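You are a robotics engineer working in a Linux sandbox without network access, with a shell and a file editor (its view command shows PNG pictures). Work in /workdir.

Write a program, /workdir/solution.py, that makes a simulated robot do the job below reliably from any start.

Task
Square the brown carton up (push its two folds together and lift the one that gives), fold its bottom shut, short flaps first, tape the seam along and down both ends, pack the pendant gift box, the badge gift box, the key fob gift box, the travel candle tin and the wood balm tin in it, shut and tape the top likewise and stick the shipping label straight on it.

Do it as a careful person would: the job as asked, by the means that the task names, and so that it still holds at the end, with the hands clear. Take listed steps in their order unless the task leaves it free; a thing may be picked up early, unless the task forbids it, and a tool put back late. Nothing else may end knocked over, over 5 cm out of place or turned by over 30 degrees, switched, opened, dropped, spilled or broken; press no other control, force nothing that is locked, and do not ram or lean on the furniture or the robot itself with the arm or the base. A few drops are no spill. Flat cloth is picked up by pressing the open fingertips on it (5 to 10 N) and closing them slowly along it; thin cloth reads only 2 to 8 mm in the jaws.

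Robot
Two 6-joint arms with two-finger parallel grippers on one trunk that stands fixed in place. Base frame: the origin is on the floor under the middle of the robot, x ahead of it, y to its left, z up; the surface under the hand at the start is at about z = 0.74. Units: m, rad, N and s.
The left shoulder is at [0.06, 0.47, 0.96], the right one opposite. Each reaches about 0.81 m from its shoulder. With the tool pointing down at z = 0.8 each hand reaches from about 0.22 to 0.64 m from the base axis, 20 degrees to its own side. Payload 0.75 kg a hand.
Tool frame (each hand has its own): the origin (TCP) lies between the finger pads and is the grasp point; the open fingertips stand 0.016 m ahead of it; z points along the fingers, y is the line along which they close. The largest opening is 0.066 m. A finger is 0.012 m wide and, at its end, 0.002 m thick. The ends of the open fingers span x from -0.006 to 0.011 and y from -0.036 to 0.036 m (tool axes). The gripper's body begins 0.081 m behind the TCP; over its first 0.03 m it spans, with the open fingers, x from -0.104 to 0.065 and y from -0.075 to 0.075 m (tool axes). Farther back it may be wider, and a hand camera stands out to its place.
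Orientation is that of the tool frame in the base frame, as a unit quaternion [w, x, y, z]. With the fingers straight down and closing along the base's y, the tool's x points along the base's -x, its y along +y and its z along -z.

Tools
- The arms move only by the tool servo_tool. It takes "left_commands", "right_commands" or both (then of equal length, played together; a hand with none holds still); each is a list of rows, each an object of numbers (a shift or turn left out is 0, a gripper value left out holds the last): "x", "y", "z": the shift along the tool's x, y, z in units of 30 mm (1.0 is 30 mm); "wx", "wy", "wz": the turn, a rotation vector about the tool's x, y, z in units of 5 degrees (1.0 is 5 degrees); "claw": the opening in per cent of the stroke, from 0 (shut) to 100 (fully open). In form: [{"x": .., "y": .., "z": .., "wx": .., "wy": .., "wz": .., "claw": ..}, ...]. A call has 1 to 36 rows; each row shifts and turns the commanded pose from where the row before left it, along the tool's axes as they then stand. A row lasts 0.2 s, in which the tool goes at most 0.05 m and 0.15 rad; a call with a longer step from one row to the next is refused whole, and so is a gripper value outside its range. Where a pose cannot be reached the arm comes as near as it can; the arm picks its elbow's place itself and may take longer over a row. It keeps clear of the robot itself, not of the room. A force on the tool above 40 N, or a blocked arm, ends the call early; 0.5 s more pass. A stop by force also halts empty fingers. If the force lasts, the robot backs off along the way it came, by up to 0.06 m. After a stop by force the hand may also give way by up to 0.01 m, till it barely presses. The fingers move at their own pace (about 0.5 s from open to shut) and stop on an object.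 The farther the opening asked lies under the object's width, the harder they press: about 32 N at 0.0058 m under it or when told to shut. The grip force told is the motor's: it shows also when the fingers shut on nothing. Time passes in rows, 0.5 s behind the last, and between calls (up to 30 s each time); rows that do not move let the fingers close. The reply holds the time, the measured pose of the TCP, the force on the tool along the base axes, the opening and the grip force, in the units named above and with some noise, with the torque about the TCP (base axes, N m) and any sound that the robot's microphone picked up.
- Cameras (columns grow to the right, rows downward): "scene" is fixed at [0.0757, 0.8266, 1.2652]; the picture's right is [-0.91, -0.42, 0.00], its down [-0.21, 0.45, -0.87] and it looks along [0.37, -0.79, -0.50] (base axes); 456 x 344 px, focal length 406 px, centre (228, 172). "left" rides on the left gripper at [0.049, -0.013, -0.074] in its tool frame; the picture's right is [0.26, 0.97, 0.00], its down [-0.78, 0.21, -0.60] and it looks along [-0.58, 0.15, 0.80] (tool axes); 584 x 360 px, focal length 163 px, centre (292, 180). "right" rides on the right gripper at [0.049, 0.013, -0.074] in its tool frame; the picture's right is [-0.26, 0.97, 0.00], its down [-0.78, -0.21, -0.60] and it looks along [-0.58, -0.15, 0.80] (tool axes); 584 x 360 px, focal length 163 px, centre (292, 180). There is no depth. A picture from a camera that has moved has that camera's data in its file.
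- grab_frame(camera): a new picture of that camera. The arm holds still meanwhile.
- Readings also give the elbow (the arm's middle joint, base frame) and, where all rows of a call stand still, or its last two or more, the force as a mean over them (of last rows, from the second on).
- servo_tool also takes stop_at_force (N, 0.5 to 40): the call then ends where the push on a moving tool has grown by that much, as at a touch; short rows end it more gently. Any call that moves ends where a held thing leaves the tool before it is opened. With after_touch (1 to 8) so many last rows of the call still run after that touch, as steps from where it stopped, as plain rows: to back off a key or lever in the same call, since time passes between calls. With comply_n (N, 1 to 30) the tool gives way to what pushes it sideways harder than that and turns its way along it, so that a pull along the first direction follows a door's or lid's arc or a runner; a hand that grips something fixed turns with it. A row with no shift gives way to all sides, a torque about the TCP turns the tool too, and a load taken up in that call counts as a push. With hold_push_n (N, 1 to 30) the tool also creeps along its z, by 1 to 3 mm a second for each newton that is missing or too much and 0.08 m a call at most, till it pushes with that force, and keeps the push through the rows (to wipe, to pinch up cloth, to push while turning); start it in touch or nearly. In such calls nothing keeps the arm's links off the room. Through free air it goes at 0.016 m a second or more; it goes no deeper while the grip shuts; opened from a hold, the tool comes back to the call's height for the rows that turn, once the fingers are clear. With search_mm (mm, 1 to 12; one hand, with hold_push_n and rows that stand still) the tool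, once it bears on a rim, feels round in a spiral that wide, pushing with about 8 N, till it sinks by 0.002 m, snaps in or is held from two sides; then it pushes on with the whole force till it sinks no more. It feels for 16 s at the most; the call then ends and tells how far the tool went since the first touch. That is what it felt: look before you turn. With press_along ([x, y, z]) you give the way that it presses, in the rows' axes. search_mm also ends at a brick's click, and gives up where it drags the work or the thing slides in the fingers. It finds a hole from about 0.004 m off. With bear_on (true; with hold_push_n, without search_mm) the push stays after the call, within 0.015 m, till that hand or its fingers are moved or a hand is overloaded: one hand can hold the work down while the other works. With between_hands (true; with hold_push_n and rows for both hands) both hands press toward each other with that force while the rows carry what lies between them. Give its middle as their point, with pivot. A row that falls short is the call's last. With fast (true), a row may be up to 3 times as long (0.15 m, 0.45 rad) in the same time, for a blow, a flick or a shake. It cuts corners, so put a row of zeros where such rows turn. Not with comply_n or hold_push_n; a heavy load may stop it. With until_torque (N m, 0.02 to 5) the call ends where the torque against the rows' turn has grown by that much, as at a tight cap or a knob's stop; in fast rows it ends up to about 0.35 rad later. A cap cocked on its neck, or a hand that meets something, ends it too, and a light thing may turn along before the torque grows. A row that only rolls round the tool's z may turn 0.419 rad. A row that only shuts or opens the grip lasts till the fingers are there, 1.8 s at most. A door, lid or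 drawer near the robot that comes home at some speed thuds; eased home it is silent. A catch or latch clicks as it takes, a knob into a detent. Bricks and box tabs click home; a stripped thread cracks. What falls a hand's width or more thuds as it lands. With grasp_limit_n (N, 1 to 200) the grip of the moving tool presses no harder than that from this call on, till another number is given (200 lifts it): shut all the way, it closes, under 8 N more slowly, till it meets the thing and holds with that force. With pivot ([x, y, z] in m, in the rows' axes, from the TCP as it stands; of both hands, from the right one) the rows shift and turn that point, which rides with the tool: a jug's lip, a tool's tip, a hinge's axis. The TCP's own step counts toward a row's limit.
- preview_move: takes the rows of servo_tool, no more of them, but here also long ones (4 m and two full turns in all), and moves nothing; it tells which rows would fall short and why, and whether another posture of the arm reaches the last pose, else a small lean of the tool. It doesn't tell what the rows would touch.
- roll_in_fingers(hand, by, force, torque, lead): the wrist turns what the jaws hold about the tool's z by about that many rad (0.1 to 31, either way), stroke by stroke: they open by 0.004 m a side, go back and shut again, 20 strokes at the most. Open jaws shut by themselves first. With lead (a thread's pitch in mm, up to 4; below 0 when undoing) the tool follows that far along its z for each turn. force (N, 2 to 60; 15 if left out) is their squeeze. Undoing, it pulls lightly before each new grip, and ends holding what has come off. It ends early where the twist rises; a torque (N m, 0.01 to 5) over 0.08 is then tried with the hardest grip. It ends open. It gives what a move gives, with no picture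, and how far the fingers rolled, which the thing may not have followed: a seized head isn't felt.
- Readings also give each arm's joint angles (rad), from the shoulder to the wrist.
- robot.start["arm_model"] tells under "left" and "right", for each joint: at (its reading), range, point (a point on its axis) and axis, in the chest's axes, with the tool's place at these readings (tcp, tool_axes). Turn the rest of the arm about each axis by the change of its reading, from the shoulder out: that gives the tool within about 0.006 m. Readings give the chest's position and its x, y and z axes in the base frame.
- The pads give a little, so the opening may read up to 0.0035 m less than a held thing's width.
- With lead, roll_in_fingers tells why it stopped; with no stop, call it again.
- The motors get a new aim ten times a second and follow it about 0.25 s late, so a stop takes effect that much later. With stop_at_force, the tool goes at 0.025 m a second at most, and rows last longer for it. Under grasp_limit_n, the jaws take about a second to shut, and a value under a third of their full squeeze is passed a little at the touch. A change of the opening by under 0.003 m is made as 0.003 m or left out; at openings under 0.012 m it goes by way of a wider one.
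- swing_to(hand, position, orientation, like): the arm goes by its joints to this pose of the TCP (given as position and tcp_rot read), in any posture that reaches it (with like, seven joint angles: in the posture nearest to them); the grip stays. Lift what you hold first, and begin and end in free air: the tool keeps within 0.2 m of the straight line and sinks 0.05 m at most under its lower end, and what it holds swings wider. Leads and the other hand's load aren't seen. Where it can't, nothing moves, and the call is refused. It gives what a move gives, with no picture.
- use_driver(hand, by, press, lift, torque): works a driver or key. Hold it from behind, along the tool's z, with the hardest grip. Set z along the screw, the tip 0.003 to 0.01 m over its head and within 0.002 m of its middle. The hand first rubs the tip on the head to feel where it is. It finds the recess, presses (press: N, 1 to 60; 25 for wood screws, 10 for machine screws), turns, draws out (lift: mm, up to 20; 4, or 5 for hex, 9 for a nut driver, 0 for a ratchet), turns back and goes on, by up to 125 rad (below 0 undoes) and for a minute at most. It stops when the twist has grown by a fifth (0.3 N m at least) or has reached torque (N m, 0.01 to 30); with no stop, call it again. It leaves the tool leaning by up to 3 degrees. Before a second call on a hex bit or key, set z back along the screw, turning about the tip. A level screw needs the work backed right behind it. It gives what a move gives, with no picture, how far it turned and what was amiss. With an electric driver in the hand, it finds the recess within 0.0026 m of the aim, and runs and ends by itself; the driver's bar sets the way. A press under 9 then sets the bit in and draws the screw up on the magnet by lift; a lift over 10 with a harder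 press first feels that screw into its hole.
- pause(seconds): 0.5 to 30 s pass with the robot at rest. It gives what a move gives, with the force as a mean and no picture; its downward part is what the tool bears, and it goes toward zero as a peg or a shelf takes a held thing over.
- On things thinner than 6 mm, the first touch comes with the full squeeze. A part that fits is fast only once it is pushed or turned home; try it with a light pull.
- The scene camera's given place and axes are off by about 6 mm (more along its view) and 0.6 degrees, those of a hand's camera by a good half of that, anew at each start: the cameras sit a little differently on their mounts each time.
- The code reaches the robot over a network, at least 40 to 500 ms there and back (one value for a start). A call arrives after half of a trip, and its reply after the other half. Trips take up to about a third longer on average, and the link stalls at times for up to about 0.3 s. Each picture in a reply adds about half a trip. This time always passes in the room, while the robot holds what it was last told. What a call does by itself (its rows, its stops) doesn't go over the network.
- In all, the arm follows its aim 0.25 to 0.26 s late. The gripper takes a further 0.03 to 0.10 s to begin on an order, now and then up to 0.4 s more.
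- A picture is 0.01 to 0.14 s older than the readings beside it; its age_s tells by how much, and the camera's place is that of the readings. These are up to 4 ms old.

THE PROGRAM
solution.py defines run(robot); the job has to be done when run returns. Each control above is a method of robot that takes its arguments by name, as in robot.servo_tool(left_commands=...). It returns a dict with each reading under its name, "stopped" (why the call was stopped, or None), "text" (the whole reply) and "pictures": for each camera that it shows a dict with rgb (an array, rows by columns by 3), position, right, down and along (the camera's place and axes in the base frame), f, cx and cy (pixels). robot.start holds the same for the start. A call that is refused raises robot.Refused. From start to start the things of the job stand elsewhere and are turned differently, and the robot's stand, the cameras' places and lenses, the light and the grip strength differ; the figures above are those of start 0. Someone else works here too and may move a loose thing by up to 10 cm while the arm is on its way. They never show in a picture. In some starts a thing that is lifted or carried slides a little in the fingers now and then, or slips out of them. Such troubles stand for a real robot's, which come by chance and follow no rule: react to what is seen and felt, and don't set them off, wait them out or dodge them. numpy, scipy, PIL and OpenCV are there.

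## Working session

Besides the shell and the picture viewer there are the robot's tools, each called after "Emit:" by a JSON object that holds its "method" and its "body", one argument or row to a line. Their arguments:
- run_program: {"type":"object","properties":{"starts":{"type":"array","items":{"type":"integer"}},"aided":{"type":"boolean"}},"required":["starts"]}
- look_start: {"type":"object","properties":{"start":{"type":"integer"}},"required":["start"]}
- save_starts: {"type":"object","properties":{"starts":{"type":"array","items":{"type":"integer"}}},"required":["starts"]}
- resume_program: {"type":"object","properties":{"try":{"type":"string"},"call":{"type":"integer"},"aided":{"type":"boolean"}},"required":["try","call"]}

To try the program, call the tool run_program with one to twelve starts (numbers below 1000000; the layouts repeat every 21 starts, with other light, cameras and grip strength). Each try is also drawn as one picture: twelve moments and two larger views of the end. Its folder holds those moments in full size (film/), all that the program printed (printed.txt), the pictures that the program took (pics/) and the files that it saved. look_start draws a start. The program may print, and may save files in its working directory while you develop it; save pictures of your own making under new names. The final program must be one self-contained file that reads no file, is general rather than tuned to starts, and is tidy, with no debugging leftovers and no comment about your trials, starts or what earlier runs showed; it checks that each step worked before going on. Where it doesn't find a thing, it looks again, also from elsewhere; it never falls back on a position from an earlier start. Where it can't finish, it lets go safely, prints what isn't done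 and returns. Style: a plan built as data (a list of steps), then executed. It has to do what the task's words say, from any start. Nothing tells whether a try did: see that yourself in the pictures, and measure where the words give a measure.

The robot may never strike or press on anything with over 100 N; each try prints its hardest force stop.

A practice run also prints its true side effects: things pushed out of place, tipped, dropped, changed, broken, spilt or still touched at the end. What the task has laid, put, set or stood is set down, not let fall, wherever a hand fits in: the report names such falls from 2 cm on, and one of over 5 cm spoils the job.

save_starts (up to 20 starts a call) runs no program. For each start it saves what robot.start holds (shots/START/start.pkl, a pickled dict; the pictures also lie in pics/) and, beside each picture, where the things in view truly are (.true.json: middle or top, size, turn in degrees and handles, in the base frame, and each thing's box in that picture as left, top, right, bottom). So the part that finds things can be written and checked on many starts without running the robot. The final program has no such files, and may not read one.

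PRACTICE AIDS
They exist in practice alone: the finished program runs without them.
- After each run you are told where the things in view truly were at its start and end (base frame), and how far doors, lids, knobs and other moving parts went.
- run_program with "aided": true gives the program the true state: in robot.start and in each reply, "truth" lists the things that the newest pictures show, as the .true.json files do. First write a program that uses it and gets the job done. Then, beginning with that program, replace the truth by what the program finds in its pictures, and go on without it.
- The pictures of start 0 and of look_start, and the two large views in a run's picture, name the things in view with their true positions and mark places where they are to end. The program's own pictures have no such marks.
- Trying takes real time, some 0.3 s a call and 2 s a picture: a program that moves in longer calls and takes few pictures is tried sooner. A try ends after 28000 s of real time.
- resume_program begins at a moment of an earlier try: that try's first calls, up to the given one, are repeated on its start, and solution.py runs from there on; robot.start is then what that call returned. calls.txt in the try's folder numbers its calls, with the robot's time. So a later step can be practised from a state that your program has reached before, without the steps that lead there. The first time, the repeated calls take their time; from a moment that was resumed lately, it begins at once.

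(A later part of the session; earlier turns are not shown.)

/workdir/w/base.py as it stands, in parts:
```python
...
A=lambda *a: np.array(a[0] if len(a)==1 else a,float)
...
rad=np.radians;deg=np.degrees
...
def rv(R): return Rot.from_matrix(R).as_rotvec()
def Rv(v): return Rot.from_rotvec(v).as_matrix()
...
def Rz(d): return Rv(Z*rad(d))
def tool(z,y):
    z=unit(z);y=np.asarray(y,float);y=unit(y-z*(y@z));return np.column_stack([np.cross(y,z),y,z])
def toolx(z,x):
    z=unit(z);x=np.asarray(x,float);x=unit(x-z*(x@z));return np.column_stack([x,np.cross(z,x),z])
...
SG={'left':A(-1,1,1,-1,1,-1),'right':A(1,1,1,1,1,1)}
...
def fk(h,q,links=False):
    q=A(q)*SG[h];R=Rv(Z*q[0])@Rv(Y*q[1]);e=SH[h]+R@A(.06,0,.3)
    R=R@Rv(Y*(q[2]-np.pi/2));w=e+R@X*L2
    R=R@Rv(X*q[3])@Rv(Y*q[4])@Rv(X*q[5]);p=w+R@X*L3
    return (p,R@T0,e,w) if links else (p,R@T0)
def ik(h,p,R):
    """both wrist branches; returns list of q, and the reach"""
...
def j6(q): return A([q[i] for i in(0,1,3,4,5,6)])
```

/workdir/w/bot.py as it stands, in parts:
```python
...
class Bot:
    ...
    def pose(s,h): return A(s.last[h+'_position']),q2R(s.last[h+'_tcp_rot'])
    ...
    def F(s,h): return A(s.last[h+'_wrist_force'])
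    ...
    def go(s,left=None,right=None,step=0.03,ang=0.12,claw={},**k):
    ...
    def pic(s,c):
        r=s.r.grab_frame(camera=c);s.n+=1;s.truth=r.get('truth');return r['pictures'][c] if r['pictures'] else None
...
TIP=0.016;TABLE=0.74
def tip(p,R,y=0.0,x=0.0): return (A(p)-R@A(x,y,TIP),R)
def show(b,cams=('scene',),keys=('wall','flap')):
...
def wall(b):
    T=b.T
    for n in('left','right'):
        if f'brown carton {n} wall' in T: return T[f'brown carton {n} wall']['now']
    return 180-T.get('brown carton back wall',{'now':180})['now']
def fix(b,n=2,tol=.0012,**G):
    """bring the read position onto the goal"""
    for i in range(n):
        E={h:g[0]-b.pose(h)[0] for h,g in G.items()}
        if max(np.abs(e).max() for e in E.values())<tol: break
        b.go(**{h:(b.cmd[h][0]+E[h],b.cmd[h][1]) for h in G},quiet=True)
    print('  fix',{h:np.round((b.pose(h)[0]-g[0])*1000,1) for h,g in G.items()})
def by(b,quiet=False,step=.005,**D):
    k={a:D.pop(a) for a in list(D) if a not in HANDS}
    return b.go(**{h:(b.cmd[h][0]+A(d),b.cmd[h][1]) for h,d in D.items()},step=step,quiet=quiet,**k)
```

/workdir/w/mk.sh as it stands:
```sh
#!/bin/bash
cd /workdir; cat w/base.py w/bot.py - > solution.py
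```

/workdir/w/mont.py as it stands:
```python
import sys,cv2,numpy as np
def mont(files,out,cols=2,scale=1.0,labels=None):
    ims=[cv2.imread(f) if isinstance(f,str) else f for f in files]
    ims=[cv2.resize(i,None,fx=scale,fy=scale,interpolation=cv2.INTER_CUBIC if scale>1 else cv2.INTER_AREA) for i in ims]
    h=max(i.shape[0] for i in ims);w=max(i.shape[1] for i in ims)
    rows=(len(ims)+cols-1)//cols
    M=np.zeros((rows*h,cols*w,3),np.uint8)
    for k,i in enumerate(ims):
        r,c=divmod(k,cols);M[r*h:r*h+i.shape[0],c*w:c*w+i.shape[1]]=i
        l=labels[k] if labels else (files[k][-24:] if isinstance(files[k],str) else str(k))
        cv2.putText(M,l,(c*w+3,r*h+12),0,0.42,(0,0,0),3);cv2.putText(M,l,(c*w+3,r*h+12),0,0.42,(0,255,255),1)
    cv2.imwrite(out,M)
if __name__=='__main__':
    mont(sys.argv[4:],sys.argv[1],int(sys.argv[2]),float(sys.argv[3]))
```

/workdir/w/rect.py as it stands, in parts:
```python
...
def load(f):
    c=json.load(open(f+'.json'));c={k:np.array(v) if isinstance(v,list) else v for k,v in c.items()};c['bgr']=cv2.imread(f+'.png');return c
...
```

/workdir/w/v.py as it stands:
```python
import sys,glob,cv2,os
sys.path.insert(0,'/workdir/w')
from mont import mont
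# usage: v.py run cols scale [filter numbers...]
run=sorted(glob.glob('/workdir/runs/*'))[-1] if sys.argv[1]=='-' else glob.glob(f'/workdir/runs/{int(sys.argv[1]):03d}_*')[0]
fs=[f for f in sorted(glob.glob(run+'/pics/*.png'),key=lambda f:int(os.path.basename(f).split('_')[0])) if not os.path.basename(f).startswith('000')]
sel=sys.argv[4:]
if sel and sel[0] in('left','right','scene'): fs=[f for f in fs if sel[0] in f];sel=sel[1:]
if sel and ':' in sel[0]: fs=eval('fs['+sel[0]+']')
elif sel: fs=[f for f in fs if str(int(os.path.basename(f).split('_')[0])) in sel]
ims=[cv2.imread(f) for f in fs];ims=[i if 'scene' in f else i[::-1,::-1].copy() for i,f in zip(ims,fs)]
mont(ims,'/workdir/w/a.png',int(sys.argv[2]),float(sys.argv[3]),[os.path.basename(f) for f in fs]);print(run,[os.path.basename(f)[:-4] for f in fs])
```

View /workdir/w/a.png

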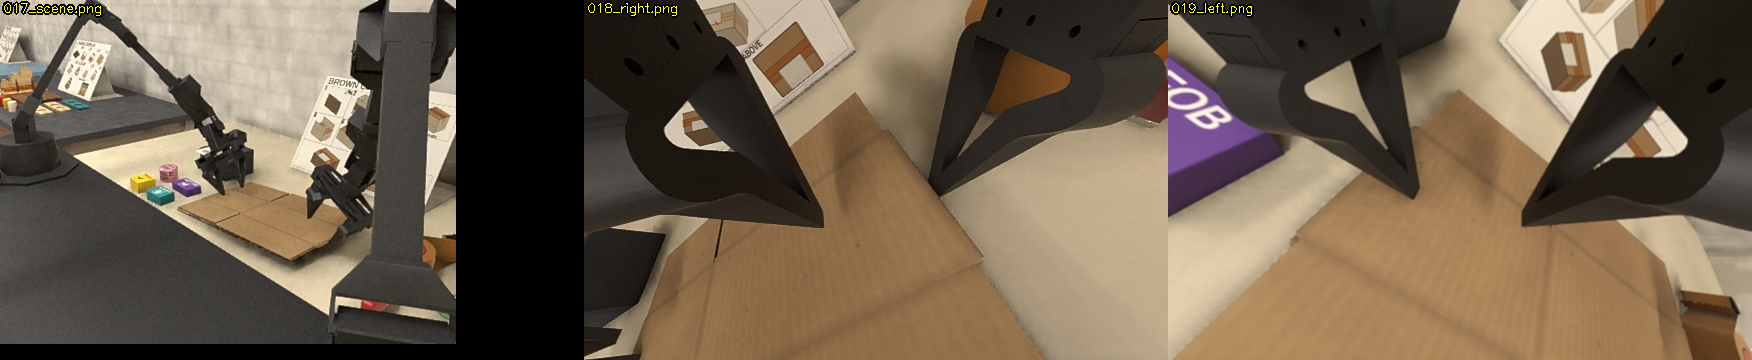

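```bash
cd /workdir; cat >> w/base.py <<'E'
def jac(h,q):
    p,R=fk(h,q);J=np.zeros((6,6))
    for i in range(6):
        d=A(q).copy();d[i]+=1e-5;p2,R2=fk(h,d);J[:3,i]=(p2-p)/1e-5;J[3:,i]=rv(R2@R.T)/1e-5
    return J
E
cat > w/stiff.py <<'E'
import sys,glob;sys.path.insert(0,'/workdir/w')
from base import *
D=[]
for f in sorted(glob.glob('/workdir/runs/*/log.pkl')):
    fh=open(f,'rb')
    while 1:
        try: n,h,(p,R),r=pickle.load(fh)
        except EOFError: break
        if r['stopped']: continue
        q=j6(r[h+'_joint angles']);qc=min(ik(h,p,R)[0],key=lambda a:abs(a-q).sum())
        tau=jac(h,q).T@np.r_[r[h+'_wrist_force'],r[h+'_ft_torque']]
        D.append(np.r_[(q-qc)*SG[h],tau*SG[h],h=='left'])
D=A(D)
for i in range(6):
    a=np.c_[D[:,6+i],np.ones(len(D))];c=np.linalg.lstsq(a,D[:,i],rcond=None)[0]
    print(i,'K',1/c[0],'off mrad',c[1]*1000,'res mrad',np.std(D[:,i]-a@c)*1000,'range',np.ptp(D[:,i])*1000,len(D))
print(np.c_[D[:,:6]*1000,D[:,6:]].round(2)[:30])
E
python3 w/stiff.py
```

```text
0 K 72.56834880303448 off mrad -0.44539729038982495 res mrad 6.717744956765835 range 217.5055400862631 38
1 K 304.07688202804894 off mrad -1.1562830485909605 res mrad 3.4576689635654696 range 22.257640274591097 38
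2 K 224.4116451224209 off mrad -5.481985833420028 res mrad 4.417711713272103 range 51.38337072663979 38
3 K 97.90377401629868 off mrad 10.924428795112572 res mrad 4.5379497187026825 range 68.95116342379384 38
4 K 383.7104684202893 off mrad 3.581196941273122 res mrad 4.259411615751914 range 27.026159113570756 38
5 K 16.75559321506409 off mrad -9.871311277148711 res mrad 8.56417445753061 range 62.67906197569939 38
[[ 3.7000e-01 -7.8000e-01  3.1400e+00  3.1100e+00  3.5900e+00  3.8900e+00
   1.8000e-01  3.9000e-01  2.0500e+00  1.4000e-01  1.3600e+00  1.0000e-02
   1.0000e+00]
 [-9.0000e-01 -7.5100e+00 -1.0720e+01  8.3200e+00  8.9500e+00 -2.2900e+00
  -1.2000e-01 -1.7200e+00 -1.6200e+00  2.4000e-01 -3.1000e-01 -4.0000e-02
   0.0000e+00]
 [ 1.3700e+00  2.5000e-01 -1.6320e+01  8.1400e+00  9.7100e+00 -2.5700e+00
   2.1000e-01 -1.5100e+00 -1.2800e+00  4.0000e-02 -2.3000e-01 -0.0000e+00
   1.0000e+00]
 [-9.0000e-01 -4.9400e+00 -6.9900e+00  1.6260e+01  5.8600e+00 -8.6100e+00
  -4.8000e-01 -1.5300e+00 -1.3700e+00  1.1000e-01 -2.5000e-01 -7.0000e-02
   0.0000e+00]
 [ 1.3700e+00 -4.2500e+00 -1.4270e+01  7.6200e+00  1.0830e+01 -4.2400e+00
  -2.2000e-01 -1.2400e+00 -1.1700e+00 -1.0000e-01 -2.1000e-01 -0.0000e+00
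   1.0000e+00]
 [ 1.1000e+00 -4.0600e+00 -3.8400e+00  1.3770e+01  8.1900e+00 -3.7800e+00
  -3.5000e-01 -1.0800e+00 -6.0000e-02 -7.0000e-02  3.2000e-01 -2.0000e-02
   0.0000e+00]
 [ 8.5300e+00 -2.5900e+00  2.7400e+00  7.0300e+00  2.3100e+00  6.1200e+00
   1.3000e-01 -6.0000e-02  2.1300e+00  8.0000e-02  1.2500e+00 -1.0000e-02
   1.0000e+00]
 [-8.1700e+00 -4.9200e+00  5.3500e+00  1.3510e+01  3.3000e+00 -9.2700e+00
  -2.0000e-02 -4.9000e-01  1.5800e+00 -2.6000e-01  8.5000e-01  2.0000e-02
   0.0000e+00]
 [ 1.9940e+01 -3.3300e+00  5.3800e+00  1.1540e+01  4.6700e+00 -8.7500e+00
   1.8500e+00  2.9000e-01  3.0000e+00  5.3000e-01  1.5900e+00 -1.3000e-01
   1.0000e+00]
 [-2.1640e+01  9.0800e+00  1.0190e+01  8.9300e+00  5.0000e-02 -9.5500e+00
  -1.3800e+00  1.9300e+00  3.3400e+00 -9.0000e-01  8.6000e-01 -1.0000e-02
   0.0000e+00]
 [ 3.7040e+01 -4.7500e+00  9.7800e+00  1.8330e+01  6.9000e+00 -1.5290e+01
   3.0500e+00 -3.6000e-01  3.3800e+00  8.3000e-01  2.0100e+00 -2.2000e-01
   1.0000e+00]
 [-3.9640e+01  1.2430e+01  1.6360e+01  1.3900e+00  2.1600e+00 -1.7470e+01
  -2.6400e+00  2.1400e+00  4.0400e+00 -1.2700e+00  1.0300e+00  2.0000e-02
   0.0000e+00]
 [ 5.4840e+01 -5.5400e+00  8.9100e+00  2.3140e+01  1.0720e+01 -2.6150e+01
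   4.5400e+00 -2.3000e-01  3.8900e+00  1.2800e+00  2.3600e+00 -3.2000e-01
   1.0000e+00]
 [-5.7180e+01  1.2350e+01  2.3450e+01 -3.0400e+00  5.0300e+00 -2.1000e+01
  -3.8000e+00  2.8800e+00  4.9000e+00 -1.7600e+00  1.2100e+00 -2.0000e-02
   0.0000e+00]
 [ 7.5330e+01 -4.7000e+00  7.7900e+00  2.8960e+01  1.4140e+01 -3.3310e+01
   5.2800e+00 -1.0000e+00  4.6700e+00  1.4900e+00  2.9900e+00 -4.0000e-01
   1.0000e+00]
 [-7.4260e+01  1.2830e+01  2.8500e+01 -9.4400e+00  5.6700e+00 -2.8080e+01
  -4.4100e+00  3.3700e+00  5.8200e+00 -2.0900e+00  1.6700e+00 -5.0000e-02
   0.0000e+00]
 [ 9.0530e+01 -7.2300e+00  1.3430e+01  3.3790e+01  1.7150e+01 -5.1780e+01
   6.8900e+00 -1.3200e+00  5.6400e+00  1.8700e+00  3.6600e+00 -6.5000e-01
   1.0000e+00]
 [-9.0890e+01  1.1820e+01  2.8580e+01 -2.1850e+01  1.1070e+01 -3.0680e+01
  -6.8100e+00  3.0600e+00  7.4900e+00 -2.9800e+00  2.6300e+00 -6.0000e-02
   0.0000e+00]
 [ 1.0843e+02 -8.1500e+00  1.3840e+01  3.8650e+01  2.6720e+01 -5.6560e+01
   8.5000e+00 -2.9100e+00  6.6600e+00  2.2600e+00  5.0000e+00 -7.1000e-01
   1.0000e+00]
 [-1.0907e+02  9.2700e+00  3.2790e+01 -3.0300e+01  1.5200e+01 -3.3820e+01
  -8.1700e+00  3.2500e+00  8.1500e+00 -3.5000e+00  3.0300e+00 -1.0000e-01
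   0.0000e+00]
 [ 2.0000e-02 -4.2100e+00  7.9000e+00  1.1950e+01  4.8200e+00 -1.1970e+01
  -2.6000e-01  1.2000e-01  1.7500e+00  3.6000e-01  1.1600e+00  4.0000e-02
   1.0000e+00]
 [-7.9000e-01 -9.4300e+00 -7.0900e+00  4.0100e+00  7.6800e+00 -2.1200e+00
  -1.3000e-01 -1.7300e+00 -1.6200e+00  2.4000e-01 -3.1000e-01 -4.0000e-02
   0.0000e+00]
 [-1.9800e+00  9.0000e-02 -1.8600e+01  1.8040e+01  8.8400e+00 -2.0070e+01
   3.7000e-01 -1.5100e+00 -1.2400e+00 -1.8000e-01 -1.4000e-01  1.0000e-02
   1.0000e+00]
 [ 2.2100e+00 -5.6900e+00 -6.4000e+00  1.2790e+01  3.9300e+00 -7.3700e+00
  -4.6000e-01 -1.5700e+00 -1.3600e+00  1.0000e-01 -2.4000e-01 -7.0000e-02
   0.0000e+00]
 [-9.2000e-01 -2.9300e+00 -1.6110e+01  1.6400e+01  7.3700e+00 -1.8000e+01
   5.5000e-01 -1.6100e+00 -1.3500e+00 -1.6000e-01 -2.0000e-01  4.0000e-02
   1.0000e+00]
 [ 7.2000e+00 -7.3600e+00 -6.7800e+00  1.0740e+01  5.3900e+00 -4.5100e+00
   3.0000e-01 -1.1100e+00 -9.8000e-01  2.3000e-01 -1.0000e-02 -1.0000e-02
   0.0000e+00]
 [-3.1200e+00 -2.7500e+00 -1.5460e+01  1.3430e+01  4.3000e+00 -1.5650e+01
   0.0000e+00 -1.4900e+00 -1.2800e+00 -2.4000e-01 -6.0000e-02  1.0000e-02
   1.0000e+00]
 [ 7.8000e+00 -6.8400e+00 -7.0000e+00  1.1320e+01  2.0000e+00 -4.7300e+00
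  -3.5000e-01 -1.5000e+00 -9.6000e-01  7.0000e-02 -7.0000e-02 -7.0000e-02
   0.0000e+00]
 [ 2.5900e+00 -6.8900e+00  5.3200e+00  8.7400e+00  5.7500e+00 -9.2700e+00
  -5.6000e-01  3.3000e-01  2.4000e+00  2.9000e-01  1.3400e+00 -5.0000e-02
   1.0000e+00]
 [-2.1000e+00 -7.1100e+00  6.8700e+00  1.3050e+01  7.7000e-01 -8.7300e+00
  -2.0000e-01  6.5000e-01  2.5000e+00 -4.6000e-01  1.0000e+00  2.0000e-02
   0.0000e+00]]
```

```bash
cd /workdir; cat >> w/bot.py <<'E'
KJ=A(75,250,220,75,150,13)
def lean(h,g,f,q0,at=TIP):
    p,R=g;q=min(ik(h,p,R)[0],key=lambda a:abs(a-q0).sum());J=jac(h,q)
    d=J@((J.T@np.r_[f,np.cross(R[:,2]*at,f)])/KJ)
    return (p+d[:3],Rv(d[3:])@R)
def touch(b,h,d,force=3.0):
    by(b,**{h:d},step=.002,stop_at_force=force,quiet=True)
    p,R=b.pose(h);print('  touch',h,b.last['stopped'],np.round(p,4),b.F(h));return p,R
E
w/mk.sh <<'E'
def run(robot):
    b=Bot(robot)
    RL=lambda t: tool([0,-np.sin(rad(t)),-np.cos(rad(t))],Y)
    RR=lambda t: tool([0,np.sin(rad(t)),-np.cos(rad(t))],Y)
    C=A(.425,.105,0)
    L=lambda y,z,t=33: tip([C[0],C[1]+.11+y,z],RL(t),y=0.033)
    R=lambda y,z,t=28: tip([C[0],C[1]-.26+y,z],RR(t),y=-0.033)
    b.go(left=L(.012,.86),right=R(-.012,.86),quiet=True)
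    b.go(left=L(.012,.752),right=R(-.012,.752),quiet=True)
    p,Q=touch(b,'left',[0,0,-.03]);zl=(p+Q@A(0,.033,TIP))[2]
    p,Q=touch(b,'right',[0,0,-.03]);zr=(p+Q@A(0,-.033,TIP))[2]
    print('table',zl,zr)
    for dl,dr in((.0008,.009),(.002,.0075),(.0008,.0105)):
        b.go(left=L(.012,.76),right=R(-.012,.76),quiet=True)
        b.go(left=L(.008,zl+dl),right=R(-.008,zr+dr),quiet=True)
        fix(b,left=L(.008,zl+dl),right=R(-.008,zr+dr),n=3,tol=.0005)
        by(b,left=[0,-.012,0],right=[0,.012,0],quiet=True)
        c=dict(b.cmd);print('  at',[(b.pose(h)[0]+b.pose(h)[1]@A(0,s*.033,TIP)-A(0,0,z)).round(4) for h,s,z in(('left',1,zl),('right',-1,zr))])
        for F,up in((8,0),(16,.01),(26,.02)):
            b.go(left=lean('left',c['left'],A(0,-F,-1),b.q('left')),right=lean('right',(c['right'][0]+Z*up,c['right'][1]),A(0,F,0),b.q('right')),step=.004)
            show(b,('scene',))
            if wall(b)>10: show(b,('right','left'));return
        b.go(left=c['left'],right=c['right'],quiet=True,step=.01)
        by(b,left=[0,.02,0.005],right=[0,-.02,0.005],quiet=True)
        show(b,('left',))
        if 'brown carton' in b.T: C=A(b.T['brown carton']['centre'])
E
```

```text
(no output)
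```

Emit:
{"method": "run_program", "body": {
  "starts": [16],
  "aided": true
}}

```text
start 16: the program ran to its end; ended at 54 s after 49 calls; force stops 0; side effects: order gun was pushed out of place; picture: runs/012_start16/film.png
truly, at the start (base frame, m): pendant gift box middle [0.31, 0.295, 0.753], turned -86.0 degrees; brown carton inside top [0.38, 0.105, 0.818], turned -90.0 degrees; badge gift box middle [0.315, 0.39, 0.756], turned -96.0 degrees; key fob gift box middle [0.395, 0.3, 0.751], turned -93.0 degrees; travel candle tin middle [0.405, 0.4, 0.759], turned -90.0 degrees; wood balm tin middle [0.435, -0.39, 0.752], turned -90.0 degrees; shipping label middle [0.54, 0.34, 0.815], turned -90.0 degrees; brown carton back bottom flap middle [0.336, -0.045, 0.751], turned to 0.0 degrees (shut 90.0, open 0.0); brown carton right bottom flap middle [0.34, -0.08, 0.744], turned to -0.0 degrees (shut 90.0, open 0.0); brown carton back wall middle [0.425, -0.045, 0.751], turned to 178.0 degrees (shut 90.0, open 0.0); brown carton front bottom flap middle [0.336, 0.105, 0.742], turned to 0.0 degrees (shut 90.0, open 0.0); brown carton left bottom flap middle [0.34, 0.14, 0.748], turned to 0.0 degrees (shut 90.0, open 0.0); brown carton right wall middle [0.425, -0.08, 0.744], turned to 2.0 degrees (shut 90.0, open 0.0); brown carton left wall middle [0.425, 0.14, 0.748], turned to 2.0 degrees (shut 90.0, open 0.0); label feeder middle [0.566, 0.34, 0.777], turned -90.0 degrees; brown carton back top flap middle [0.514, -0.045, 0.751], turned to 0.0 degrees (shut 90.0, open 0.0)
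truly, at the end (base frame, m): brown carton middle [0.396, -0.053, 0.742], turned -72.0 degrees; pendant gift box middle [0.31, 0.295, 0.753], turned -86.0 degrees; brown carton inside top [0.354, -0.067, 0.819], turned -72.0 degrees; badge gift box middle [0.315, 0.39, 0.756], turned -96.0 degrees; key fob gift box middle [0.395, 0.3, 0.751], turned -93.0 degrees; travel candle tin middle [0.405, 0.4, 0.759], turned -90.0 degrees; wood balm tin middle [0.432, -0.404, 0.752], turned -91.0 degrees; shipping label middle [0.54, 0.34, 0.815], turned -90.0 degrees; brown carton right bottom flap middle [0.373, -0.255, 0.744], turned to -0.1 degrees (shut 90.0, open 0.0); brown carton back bottom flap middle [0.359, -0.223, 0.751], turned to 0.5 degrees (shut 90.0, open 0.0); brown carton back wall middle [0.443, -0.196, 0.751], turned to 178.0 degrees (shut 90.0, open 0.0); brown carton left top flap middle [0.466, 0.007, 0.748], turned to 0.0 degrees (shut 90.0, open 0.0); brown carton left wall middle [0.385, -0.02, 0.748], turned to 2.0 degrees (shut 90.0, open 0.0); red tape gun middle [0.461, -0.351, 0.769], turned -12.0 degrees; brown carton front top flap middle [0.481, -0.025, 0.742], turned to -0.0 degrees (shut 90.0, open 0.0); brown carton back top flap middle [0.527, -0.168, 0.751], turned to 0.0 degrees (shut 90.0, open 0.0)
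truly, parts that move: brown carton back bottom flap turns from 90 (shut) to 0 (open) degrees: 0 at the start, 0 to 0.5 on the way, 0.5 at the end; brown carton right bottom flap turns from 90 (shut) to 0 (open) degrees: -0 at the start, -0.1 to -0 on the way, -0.1 at the end; brown carton back wall turns from 90 (shut) to 0 (open) degrees: 178 at the start, 178 to 178 on the way, 178 at the end; brown carton front bottom flap turns from 90 (shut) to 0 (open) degrees: 0 at the start, 0 to 0 on the way, 0 at the end; brown carton left bottom flap turns from 90 (shut) to 0 (open) degrees: 0 at the start, 0 to 0 on the way, 0 at the end; brown carton right wall turns from 90 (shut) to 0 (open) degrees: 2 at the start, 2 to 2 on the way, 2 at the end; brown carton left wall turns from 90 (shut) to 0 (open) degrees: 2 at the start, 2 to 2 on the way, 2 at the end; brown carton back top flap turns from 90 (shut) to 0 (open) degrees: 0 at the start, 0 to 0 on the way, 0 at the end
left': array([ 1.1, -0.8, -0.5]), 'right': array([0.9, 0.3, 1. ])}
  at [array([0.4142, 0.1621, 0.0018]), array([ 0.4164, -0.2003,  0.0148])]
26 l goal [0.405 0.123 0.768] err [-1.6  4.3 -1.6] [0.5 0.3 0.1] F [-3.8  2.7  0.1] gap 0.0661  t 30.6
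26 r goal [ 0.411 -0.16   0.805] err [-2.4 -2.2 -2.3] [-0.1  0.6 -0.3] F [-2.4 -0.9 -1. ] gap 0.0661  t 30.6
   >> 27 C [0.411, 0.036, 0.742] yaw -82.0 tilt 0; lewa 2; bawa 178; ribo -0; babo 0; leto 0; frto -0; lebo 0
28 l goal [0.395 0.107 0.773] err [-0.2  6.2 -2.9] [0.7 0.2 0.3] F [-4.3  3.2  0.9] gap 0.0661  t 32.5
28 r goal [ 0.402 -0.144  0.819] err [-3.5 -3.6 -9.4] [-0.6  1.  -0.5] F [ 0.  -0.6 -4.3] gap 0.0661  t 32.5
   >> 29 C [0.407, 0.02, 0.743] yaw -80.0 tilt 1; lewa 2; bawa 178; babo 0; ribo -0; leto 0; frto -0; lebo 0; bato 0
30 l goal [0.384 0.086 0.778] err [ 0.4  5.4 -3.2] [0.6 0.2 0.6] F [-3.5  4.1  1.4] gap 0.0661  t 34.7
30 r goal [ 0.391 -0.123  0.833] err [-3.3 -3.7 -9.8] [-0.5  1.2 -0.5] F [ 0.3  0.9 -5.2] gap 0.0661  t 34.7
   >> 31 C [0.402, -0.002, 0.746] yaw -77.0 tilt 2; lewa 2; bawa 178; babo 0; leto 0; ribo 0; frto -0; lebo 0; frbo -0
   >> 34 C [0.402, -0.002, 0.742] yaw -77.0 tilt 0; bawa 178; ribo 0; babo 0; leto 0; bato 0; lewa 2; frto -0
  fix {'left': array([ 1.2, -1.8, -0.2]), 'right': array([0.6, 0.6, 1.3])}
  at [array([0.4029, 0.1078, 0.0004]), array([ 0.4038, -0.2581,  0.016 ])]
41 l goal [0.39  0.068 0.768] err [ 2.4  5.8 -2.1] [0.7 0.  0.4] F [-4.1  5.   1.6] gap 0.0661  t 45.6
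41 r goal [ 0.401 -0.22   0.805] err [-3.1 -1.6 -1.9] [ 0.1  0.8 -0.4] F [-2.5 -1.8 -0.5] gap 0.0661  t 45.6
   >> 42 C [0.406, -0.019, 0.742] yaw -77.0 tilt 0; ribo 0; lewa 2; babo 0; bawa 178; leto 0; frto 0; lebo 0; frbo 0
43 l goal [0.379 0.052 0.773] err [-0.9  6.  -4.7] [0.7 0.3 0.1] F [-3.2  3.1 -0.1] gap 0.0661  t 47.6
43 r goal [ 0.395 -0.205  0.818] err [-4.3 -3.7 -7.6] [-0.1  0.9 -0.4] F [-0.9  0.7 -5.1] gap 0.0661  t 47.6
   >> 44 C [0.4, -0.034, 0.743] yaw -74.0 tilt 1; babo 0; lewa 2; ribo 0; bawa 178; leto 0; frto 0; lebo 0; frbo 0; bato 0
45 l goal [0.366 0.032 0.78 ] err [ 1.5  6.9 -5. ] [1.  0.3 0.5] F [-4.8  5.7  0.9] gap 0.0661  t 49.7
45 r goal [ 0.387 -0.186  0.832] err [-4.3 -4.  -7.5] [-0.2  1.1 -0.4] F [-0.2 -0.4 -4.7] gap 0.0661  t 49.7
   >> 46 C [0.395, -0.054, 0.747] yaw -71.0 tilt 2; lewa 2; babo 0; leto 0; bawa 178; ribo 0; lebo 0; frto 0; frbo 0; bato 0
   >> 49 C [0.396, -0.053, 0.742] yaw -72.0 tilt 0; ribo -0.1; babo 0.5; bawa 178; leto 0; lewa 2; frto -0; bato 0
```

```bash
cd /workdir; head -16 runs/012*/printed.txt | cut -c1-200
```

```text
  touch left stopped in row 13 (left hand): the force on the tool changed by as much as was asked; the commanded pose now lies on the row's line, as far along as the tool got [0.4265 0.2073 0.7641] [0
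  touch right stopped in row 4 (right hand): the force on the tool changed by as much as was asked; the commanded pose now lies on the row's line, as far along as the tool got [ 0.4263 -0.143   0.7852
table 0.7326744010182764 0.7553973420524206
  fix {'left': array([-0.3, -1.1, -0.2]), 'right': array([0.4, 0.3, 1.5])}
  at [array([0.425 , 0.2124, 0.0018]), array([ 0.4259, -0.149 ,  0.018 ])]
11 l goal [0.418 0.175 0.767] err [-0.6  2.6  0.3] [0.4 0.  0.2] F [-5.7  2.1  2.1] gap 0.0661  t 15.2
11 r goal [ 0.417 -0.108  0.809] err [-1.5 -3.8 -3.2] [-0.2  0.6 -0.1] F [-2.1 -1.8 -2. ] gap 0.0661  t 15.2
   >> 12 riwa 2; lewa 2; bawa 178; ribo -0; leto 0; babo 0; lebo 0; bato 0; frto 0
13 l goal [0.41  0.158 0.77 ] err [-1.1  3.5 -1.4] [ 0.4 -0.   0.1] F [-4.1  2.9  2. ] gap 0.0661  t 17.4
13 r goal [ 0.406 -0.09   0.823] err [ -2.3  -4.6 -11.4] [-0.6  1.1 -0.2] F [-0.2  0.  -4.3] gap 0.0661  t 17.4
   >> 14 bawa 178; lewa 2; riwa 2; babo 0; ribo -0; leto 0; lebo 0; frto 0; bato 0
15 l goal [0.399 0.137 0.775] err [-0.3  3.4 -0.9] [0.3 0.1 0.3] F [-5.4  3.5  2.3] gap 0.0661  t 19.7
15 r goal [ 0.392 -0.068  0.838] err [ -2.6  -4.2 -12.1] [-1.   1.1 -0.6] F [-0.8 -0.4 -5. ] gap 0.0661  t 19.7
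   >> 16 lewa 2; bawa 178; babo 0; leto 0; ribo -0; lebo 0; frto -0; frbo -0; bato 0
   >> 19 C [0.415, 0.054, 0.742] yaw -84.0 tilt 0; bawa 178; ribo -0; babo 0; bato 0; leto 0; lewa 2; frto -0
  fix {'left': array([ 1.1, -0.8, -0.5]), 'right': array([0.9, 0.3, 1. ])}
```

```bash
cd /workdir; cat >> w/bot.py <<'E'
def flat_pose(b):
    T=b.T
    if 'brown carton' in T: t=T['brown carton'];return A(t['centre'])*A(1,1,0),Rz(t['yaw']+90)
    t=T['brown carton back wall'];a=A(t['axis']);Q=Rz(deg(np.arctan2(-a[1],-a[0])));return A(t['centre'])*A(1,1,0)+Q@A(0,.15,0),Q
E
w/mk.sh <<'E'
def run(robot):
    b=Bot(robot)
    RL=lambda t: tool([0,-np.sin(rad(t)),-np.cos(rad(t))],Y)
    RR=lambda t: tool([0,np.sin(rad(t)),-np.cos(rad(t))],Y)
    C=A(.425,.105,0);Q=np.eye(3)
    L=lambda y,z,t=33: tip(C+Q@A(0,.11+y,z),Q@RL(t),y=0.033)
    R=lambda y,z,t=28: tip(C+Q@A(0,-.26+y,z),Q@RR(t),y=-0.033)
    b.go(left=L(.012,.86),right=R(-.012,.86),quiet=True)
    for zl,zr in((.741,.751),(.7415,.7525),(.742,.754),(.740,.7495)):
        b.go(left=L(.012,.765),right=R(-.012,.765),quiet=True)
        b.go(left=L(.004,zl),right=R(-.004,zr),quiet=True)
        fix(b,left=L(.001,zl),right=R(-.001,zr),n=3,tol=.0005)
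        c=dict(b.cmd);b.pic('left');b.pic('right')
        for F,up in((8,0),(16,.01),(26,.02)):
            b.go(left=lean('left',c['left'],Q@A(0,-F,-1),b.q('left')),right=lean('right',(c['right'][0]+Z*up,c['right'][1]),Q@A(0,F,0),b.q('right')),step=.004,quiet=F<20)
            if np.linalg.norm(b.F('left'))<F*.5: print('slipped');break
        show(b,('scene',))
        if wall(b)>10: show(b,('right','left'));return
        b.go(left=c['left'],right=c['right'],quiet=True,step=.01)
        by(b,left=[0,.012,0.015],right=[0,-.012,0.015],quiet=True)
        show(b,('left',));C,Q=flat_pose(b)
        if abs(C[1]-.105)>.03: return
E
```

```text
(no output)
```

Emit:
{"method": "run_program", "body": {
  "starts": [16],
  "aided": true
}}

```text
start 16: the program ran to its end; ended at 23 s after 26 calls; force stops 0; side effects: none; picture: runs/013_start16/film.png
truly, at the start (base frame, m): pendant gift box middle [0.31, 0.295, 0.753], turned -86.0 degrees; brown carton inside top [0.38, 0.105, 0.818], turned -90.0 degrees; badge gift box middle [0.315, 0.39, 0.756], turned -96.0 degrees; key fob gift box middle [0.395, 0.3, 0.751], turned -93.0 degrees; travel candle tin middle [0.405, 0.4, 0.759], turned -90.0 degrees; wood balm tin middle [0.435, -0.39, 0.752], turned -90.0 degrees; shipping label middle [0.54, 0.34, 0.815], turned -90.0 degrees; brown carton back bottom flap middle [0.336, -0.045, 0.751], turned to 0.0 degrees (shut 90.0, open 0.0); brown carton right bottom flap middle [0.34, -0.08, 0.744], turned to -0.0 degrees (shut 90.0, open 0.0); brown carton back wall middle [0.425, -0.045, 0.751], turned to 178.0 degrees (shut 90.0, open 0.0); brown carton front bottom flap middle [0.336, 0.105, 0.742], turned to 0.0 degrees (shut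 90.0, open 0.0); brown carton left bottom flap middle [0.34, 0.14, 0.748], turned to 0.0 degrees (shut 90.0, open 0.0); brown carton right wall middle [0.425, -0.08, 0.744], turned to 2.0 degrees (shut 90.0, open 0.0); brown carton left wall middle [0.425, 0.14, 0.748], turned to 2.0 degrees (shut 90.0, open 0.0); label feeder middle [0.566, 0.34, 0.777], turned -90.0 degrees; brown carton back top flap middle [0.514, -0.045, 0.751], turned to 0.0 degrees (shut 90.0, open 0.0)
truly, at the end (base frame, m): brown carton middle [0.438, 0.14, 0.742], turned -98.0 degrees; pendant gift box middle [0.31, 0.295, 0.753], turned -86.0 degrees; brown carton inside top [0.394, 0.146, 0.818], turned -98.0 degrees; badge gift box middle [0.315, 0.39, 0.756], turned -96.0 degrees; key fob gift box middle [0.395, 0.3, 0.751], turned -93.0 degrees; travel candle tin middle [0.405, 0.4, 0.759], turned -90.0 degrees; wood balm tin middle [0.435, -0.39, 0.752], turned -90.0 degrees; shipping label middle [0.54, 0.34, 0.815], turned -90.0 degrees; brown carton left wall middle [0.443, 0.175, 0.748], turned to 2.0 degrees (shut 90.0, open 0.0); brown carton right wall middle [0.413, -0.044, 0.744], turned to 2.0 degrees (shut 90.0, open 0.0); brown carton left top flap middle [0.527, 0.163, 0.748], turned to 0.0 degrees (shut 90.0, open 0.0); brown carton right top flap middle [0.497, -0.055, 0.744], turned to -0.0 degrees (shut 90.0, open 0.0); brown carton back wall middle [0.417, -0.009, 0.751], turned to 178.0 degrees (shut 90.0, open 0.0); brown carton left bottom flap middle [0.359, 0.186, 0.748], turned to 0.0 degrees (shut 90.0, open 0.0); brown carton right bottom flap middle [0.328, -0.032, 0.744], turned to -0.0 degrees (shut 90.0, open 0.0); brown carton front top flap middle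 [0.526, 0.127, 0.742], turned to 0.0 degrees (shut 90.0, open 0.0)
truly, parts that move: brown carton back bottom flap turns from 90 (shut) to 0 (open) degrees: 0 at the start, 0 to 0 on the way, 0 at the end; brown carton right bottom flap turns from 90 (shut) to 0 (open) degrees: -0 at the start, -0 to -0 on the way, -0 at the end; brown carton back wall turns from 90 (shut) to 0 (open) degrees: 178 at the start, 178 to 178 on the way, 178 at the end; brown carton front bottom flap turns from 90 (shut) to 0 (open) degrees: 0 at the start, 0 to 0 on the way, 0 at the end; brown carton left bottom flap turns from 90 (shut) to 0 (open) degrees: 0 at the start, 0 to 0 on the way, 0 at the end; brown carton right wall turns from 90 (shut) to 0 (open) degrees: 2 at the start, 2 to 2 on the way, 2 at the end; brown carton left wall turns from 90 (shut) to 0 (open) degrees: 2 at the start, 2 to 2 on the way, 2 at the end; brown carton back top flap turns from 90 (shut) to 0 (open) degrees: 0 at the start, 0 to 0 on the way, 0 at the end
  fix {'left': array([ 0.3, -0.6, -0.6]), 'right': array([1.6, 1. , 0.1])}
slipped
   >> 11 C [0.435, 0.128, 0.742] yaw -96.0 tilt 0; lewa 2; riwa 2; lebo 0; bawa 178; frbo 0; ribo -0; leto 0; frto 0
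   >> 14 C [0.435, 0.128, 0.742] yaw -96.0 tilt 0; lewa 2; riwa 2; lebo 0; leto 0; bawa 178; frbo 0; ribo -0
  fix {'left': array([ 0.5, -1. , -0.1]), 'right': array([ 0.1,  0.2, -0.9])}
slipped
   >> 23 C [0.438, 0.139, 0.742] yaw -98.0 tilt 0; lewa 2; riwa 2; leto 0; bawa 178; lebo 0; ribo -0; frto 0; frbo 0; babo 0
   >> 26 C [0.438, 0.14, 0.742] yaw -98.0 tilt 0; lewa 2; riwa 2; leto 0; bawa 178; lebo 0; ribo -0; frto 0; bato 0
```

```bash
cd /workdir; python3 w/v.py - 2 1.6 :2
```

```text
/workdir/runs/013_start16 ['008_left', '009_right']
```

View /workdir/w/a.png

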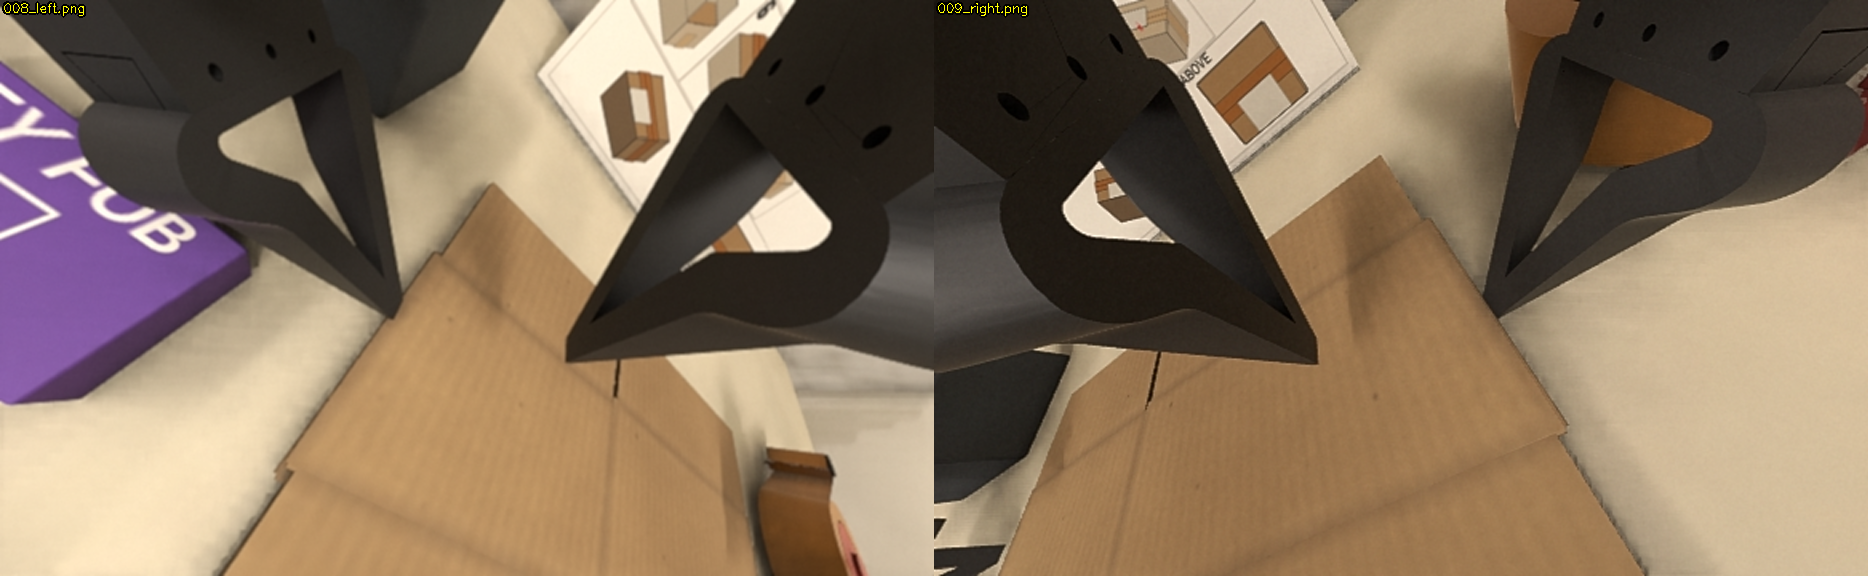

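```bash
cd /workdir; cat >> w/bot.py <<'E'
def camat(h,pos,z,x):
    R=toolx(z,x);return (A(pos)-R@A(.049,.013 if h=='right' else -.013,-.074),R)
E
w/mk.sh <<'E'
def run(robot):
    b=Bot(robot)
    for x,yaw in((.385,0),(.335,-35)):
      l=camat('left',[x,.255,.792],Rz(-yaw)@A(0,-.85,-.8),-Z);r=camat('right',[x,-.195,.792],Rz(yaw)@A(0,.85,-.8),-Z)
      b.go(left=(l[0]+Z*.08,l[1]),right=(r[0]+Z*.08,r[1]),quiet=True)
      b.go(left=l,right=r);b.pic('left');b.pic('right');by(b,left=Z*.08,right=Z*.08,step=.03,quiet=True)
E
```

```text
(no output)
```

Emit:
{"method": "run_program", "body": {
  "starts": [16],
  "aided": true
}}

```text
start 16: the program ran to its end; ended at 11 s after 10 calls; force stops 0; side effects: none; picture: runs/014_start16/film.png
truly, at the start (base frame, m): pendant gift box middle [0.31, 0.295, 0.753], turned -86.0 degrees; brown carton inside top [0.38, 0.105, 0.818], turned -90.0 degrees; badge gift box middle [0.315, 0.39, 0.756], turned -96.0 degrees; key fob gift box middle [0.395, 0.3, 0.751], turned -93.0 degrees; travel candle tin middle [0.405, 0.4, 0.759], turned -90.0 degrees; wood balm tin middle [0.435, -0.39, 0.752], turned -90.0 degrees; shipping label middle [0.54, 0.34, 0.815], turned -90.0 degrees; brown carton back bottom flap middle [0.336, -0.045, 0.751], turned to 0.0 degrees (shut 90.0, open 0.0); brown carton right bottom flap middle [0.34, -0.08, 0.744], turned to -0.0 degrees (shut 90.0, open 0.0); brown carton back wall middle [0.425, -0.045, 0.751], turned to 178.0 degrees (shut 90.0, open 0.0); brown carton front bottom flap middle [0.336, 0.105, 0.742], turned to 0.0 degrees (shut 90.0, open 0.0); brown carton left bottom flap middle [0.34, 0.14, 0.748], turned to 0.0 degrees (shut 90.0,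 open 0.0); brown carton right wall middle [0.425, -0.08, 0.744], turned to 2.0 degrees (shut 90.0, open 0.0); brown carton left wall middle [0.425, 0.14, 0.748], turned to 2.0 degrees (shut 90.0, open 0.0); label feeder middle [0.566, 0.34, 0.777], turned -90.0 degrees; brown carton back top flap middle [0.514, -0.045, 0.751], turned to 0.0 degrees (shut 90.0, open 0.0)
truly, at the end (base frame, m): brown carton middle [0.425, 0.105, 0.742], turned -90.0 degrees; pendant gift box middle [0.31, 0.295, 0.753], turned -86.0 degrees; brown carton inside top [0.38, 0.105, 0.818], turned -90.0 degrees; badge gift box middle [0.315, 0.39, 0.756], turned -96.0 degrees; key fob gift box middle [0.395, 0.3, 0.751], turned -93.0 degrees; travel candle tin middle [0.405, 0.4, 0.759], turned -90.0 degrees; shipping label middle [0.54, 0.34, 0.815], turned -90.0 degrees; brown carton right wall middle [0.425, -0.08, 0.744], turned to 2.0 degrees (shut 90.0, open 0.0); brown carton right bottom flap middle [0.34, -0.08, 0.744], turned to -0.0 degrees (shut 90.0, open 0.0); brown carton left wall middle [0.425, 0.14, 0.748], turned to 2.0 degrees (shut 90.0, open 0.0); brown carton back wall middle [0.425, -0.045, 0.751], turned to 178.0 degrees (shut 90.0, open 0.0); brown carton back bottom flap middle [0.336, -0.045, 0.751], turned to 0.0 degrees (shut 90.0, open 0.0); brown carton left bottom flap middle [0.34, 0.14, 0.748], turned to 0.0 degrees (shut 90.0, open 0.0); brown carton left top flap middle [0.51, 0.14, 0.748], turned to 0.0 degrees (shut 90.0, open 0.0); brown carton right top flap middle [0.51, -0.08, 0.744], turned to -0.0 degrees (shut 90.0, open 0.0); brown carton front bottom flap middle [0.336, 0.105, 0.742], turned to 0.0 degrees (shut 90.0, open 0.0)
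truly, parts that move: brown carton back bottom flap turns from 90 (shut) to 0 (open) degrees: 0 at the start, 0 to 0 on the way, 0 at the end; brown carton right bottom flap turns from 90 (shut) to 0 (open) degrees: -0 at the start, -0 to -0 on the way, -0 at the end; brown carton back wall turns from 90 (shut) to 0 (open) degrees: 178 at the start, 178 to 178 on the way, 178 at the end; brown carton front bottom flap turns from 90 (shut) to 0 (open) degrees: 0 at the start, 0 to 0 on the way, 0 at the end; brown carton left bottom flap turns from 90 (shut) to 0 (open) degrees: 0 at the start, 0 to 0 on the way, 0 at the end; brown carton right wall turns from 90 (shut) to 0 (open) degrees: 2 at the start, 2 to 2 on the way, 2 at the end; brown carton left wall turns from 90 (shut) to 0 (open) degrees: 2 at the start, 2 to 2 on the way, 2 at the end; brown carton back top flap turns from 90 (shut) to 0 (open) degrees: 0 at the start, 0 to 0 on the way, 0 at the end
2 l goal [0.398 0.168 0.777] err [-0.4  0.6  0.6] [ 0.2  0.3 -0.1] F [-4.1  2.9  3.7] gap 0.0661  t 4.8
2 r goal [ 0.398 -0.108  0.777] err [-2.3  1.3  4.6] [0.4 0.5 0. ] F [-3.3 -3.4  3.5] gap 0.0661  t 4.8
7 l goal [0.396 0.191 0.777] err [0.4 2.  1.1] [ 0.7  0.2 -0. ] F [-2.8  1.5  2.6] gap 0.0661  t 9.3
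7 r goal [ 0.396 -0.131  0.777] err [-0.6  0.9  2.9] [0.4 0.  0. ] F [-2.4 -2.   2.8] gap 0.0661  t 9.3
```

```bash
cd /workdir; python3 w/v.py - 2 1.6
```

```text
/workdir/runs/014_start16 ['003_left', '004_right', '009_left', '010_right']
```

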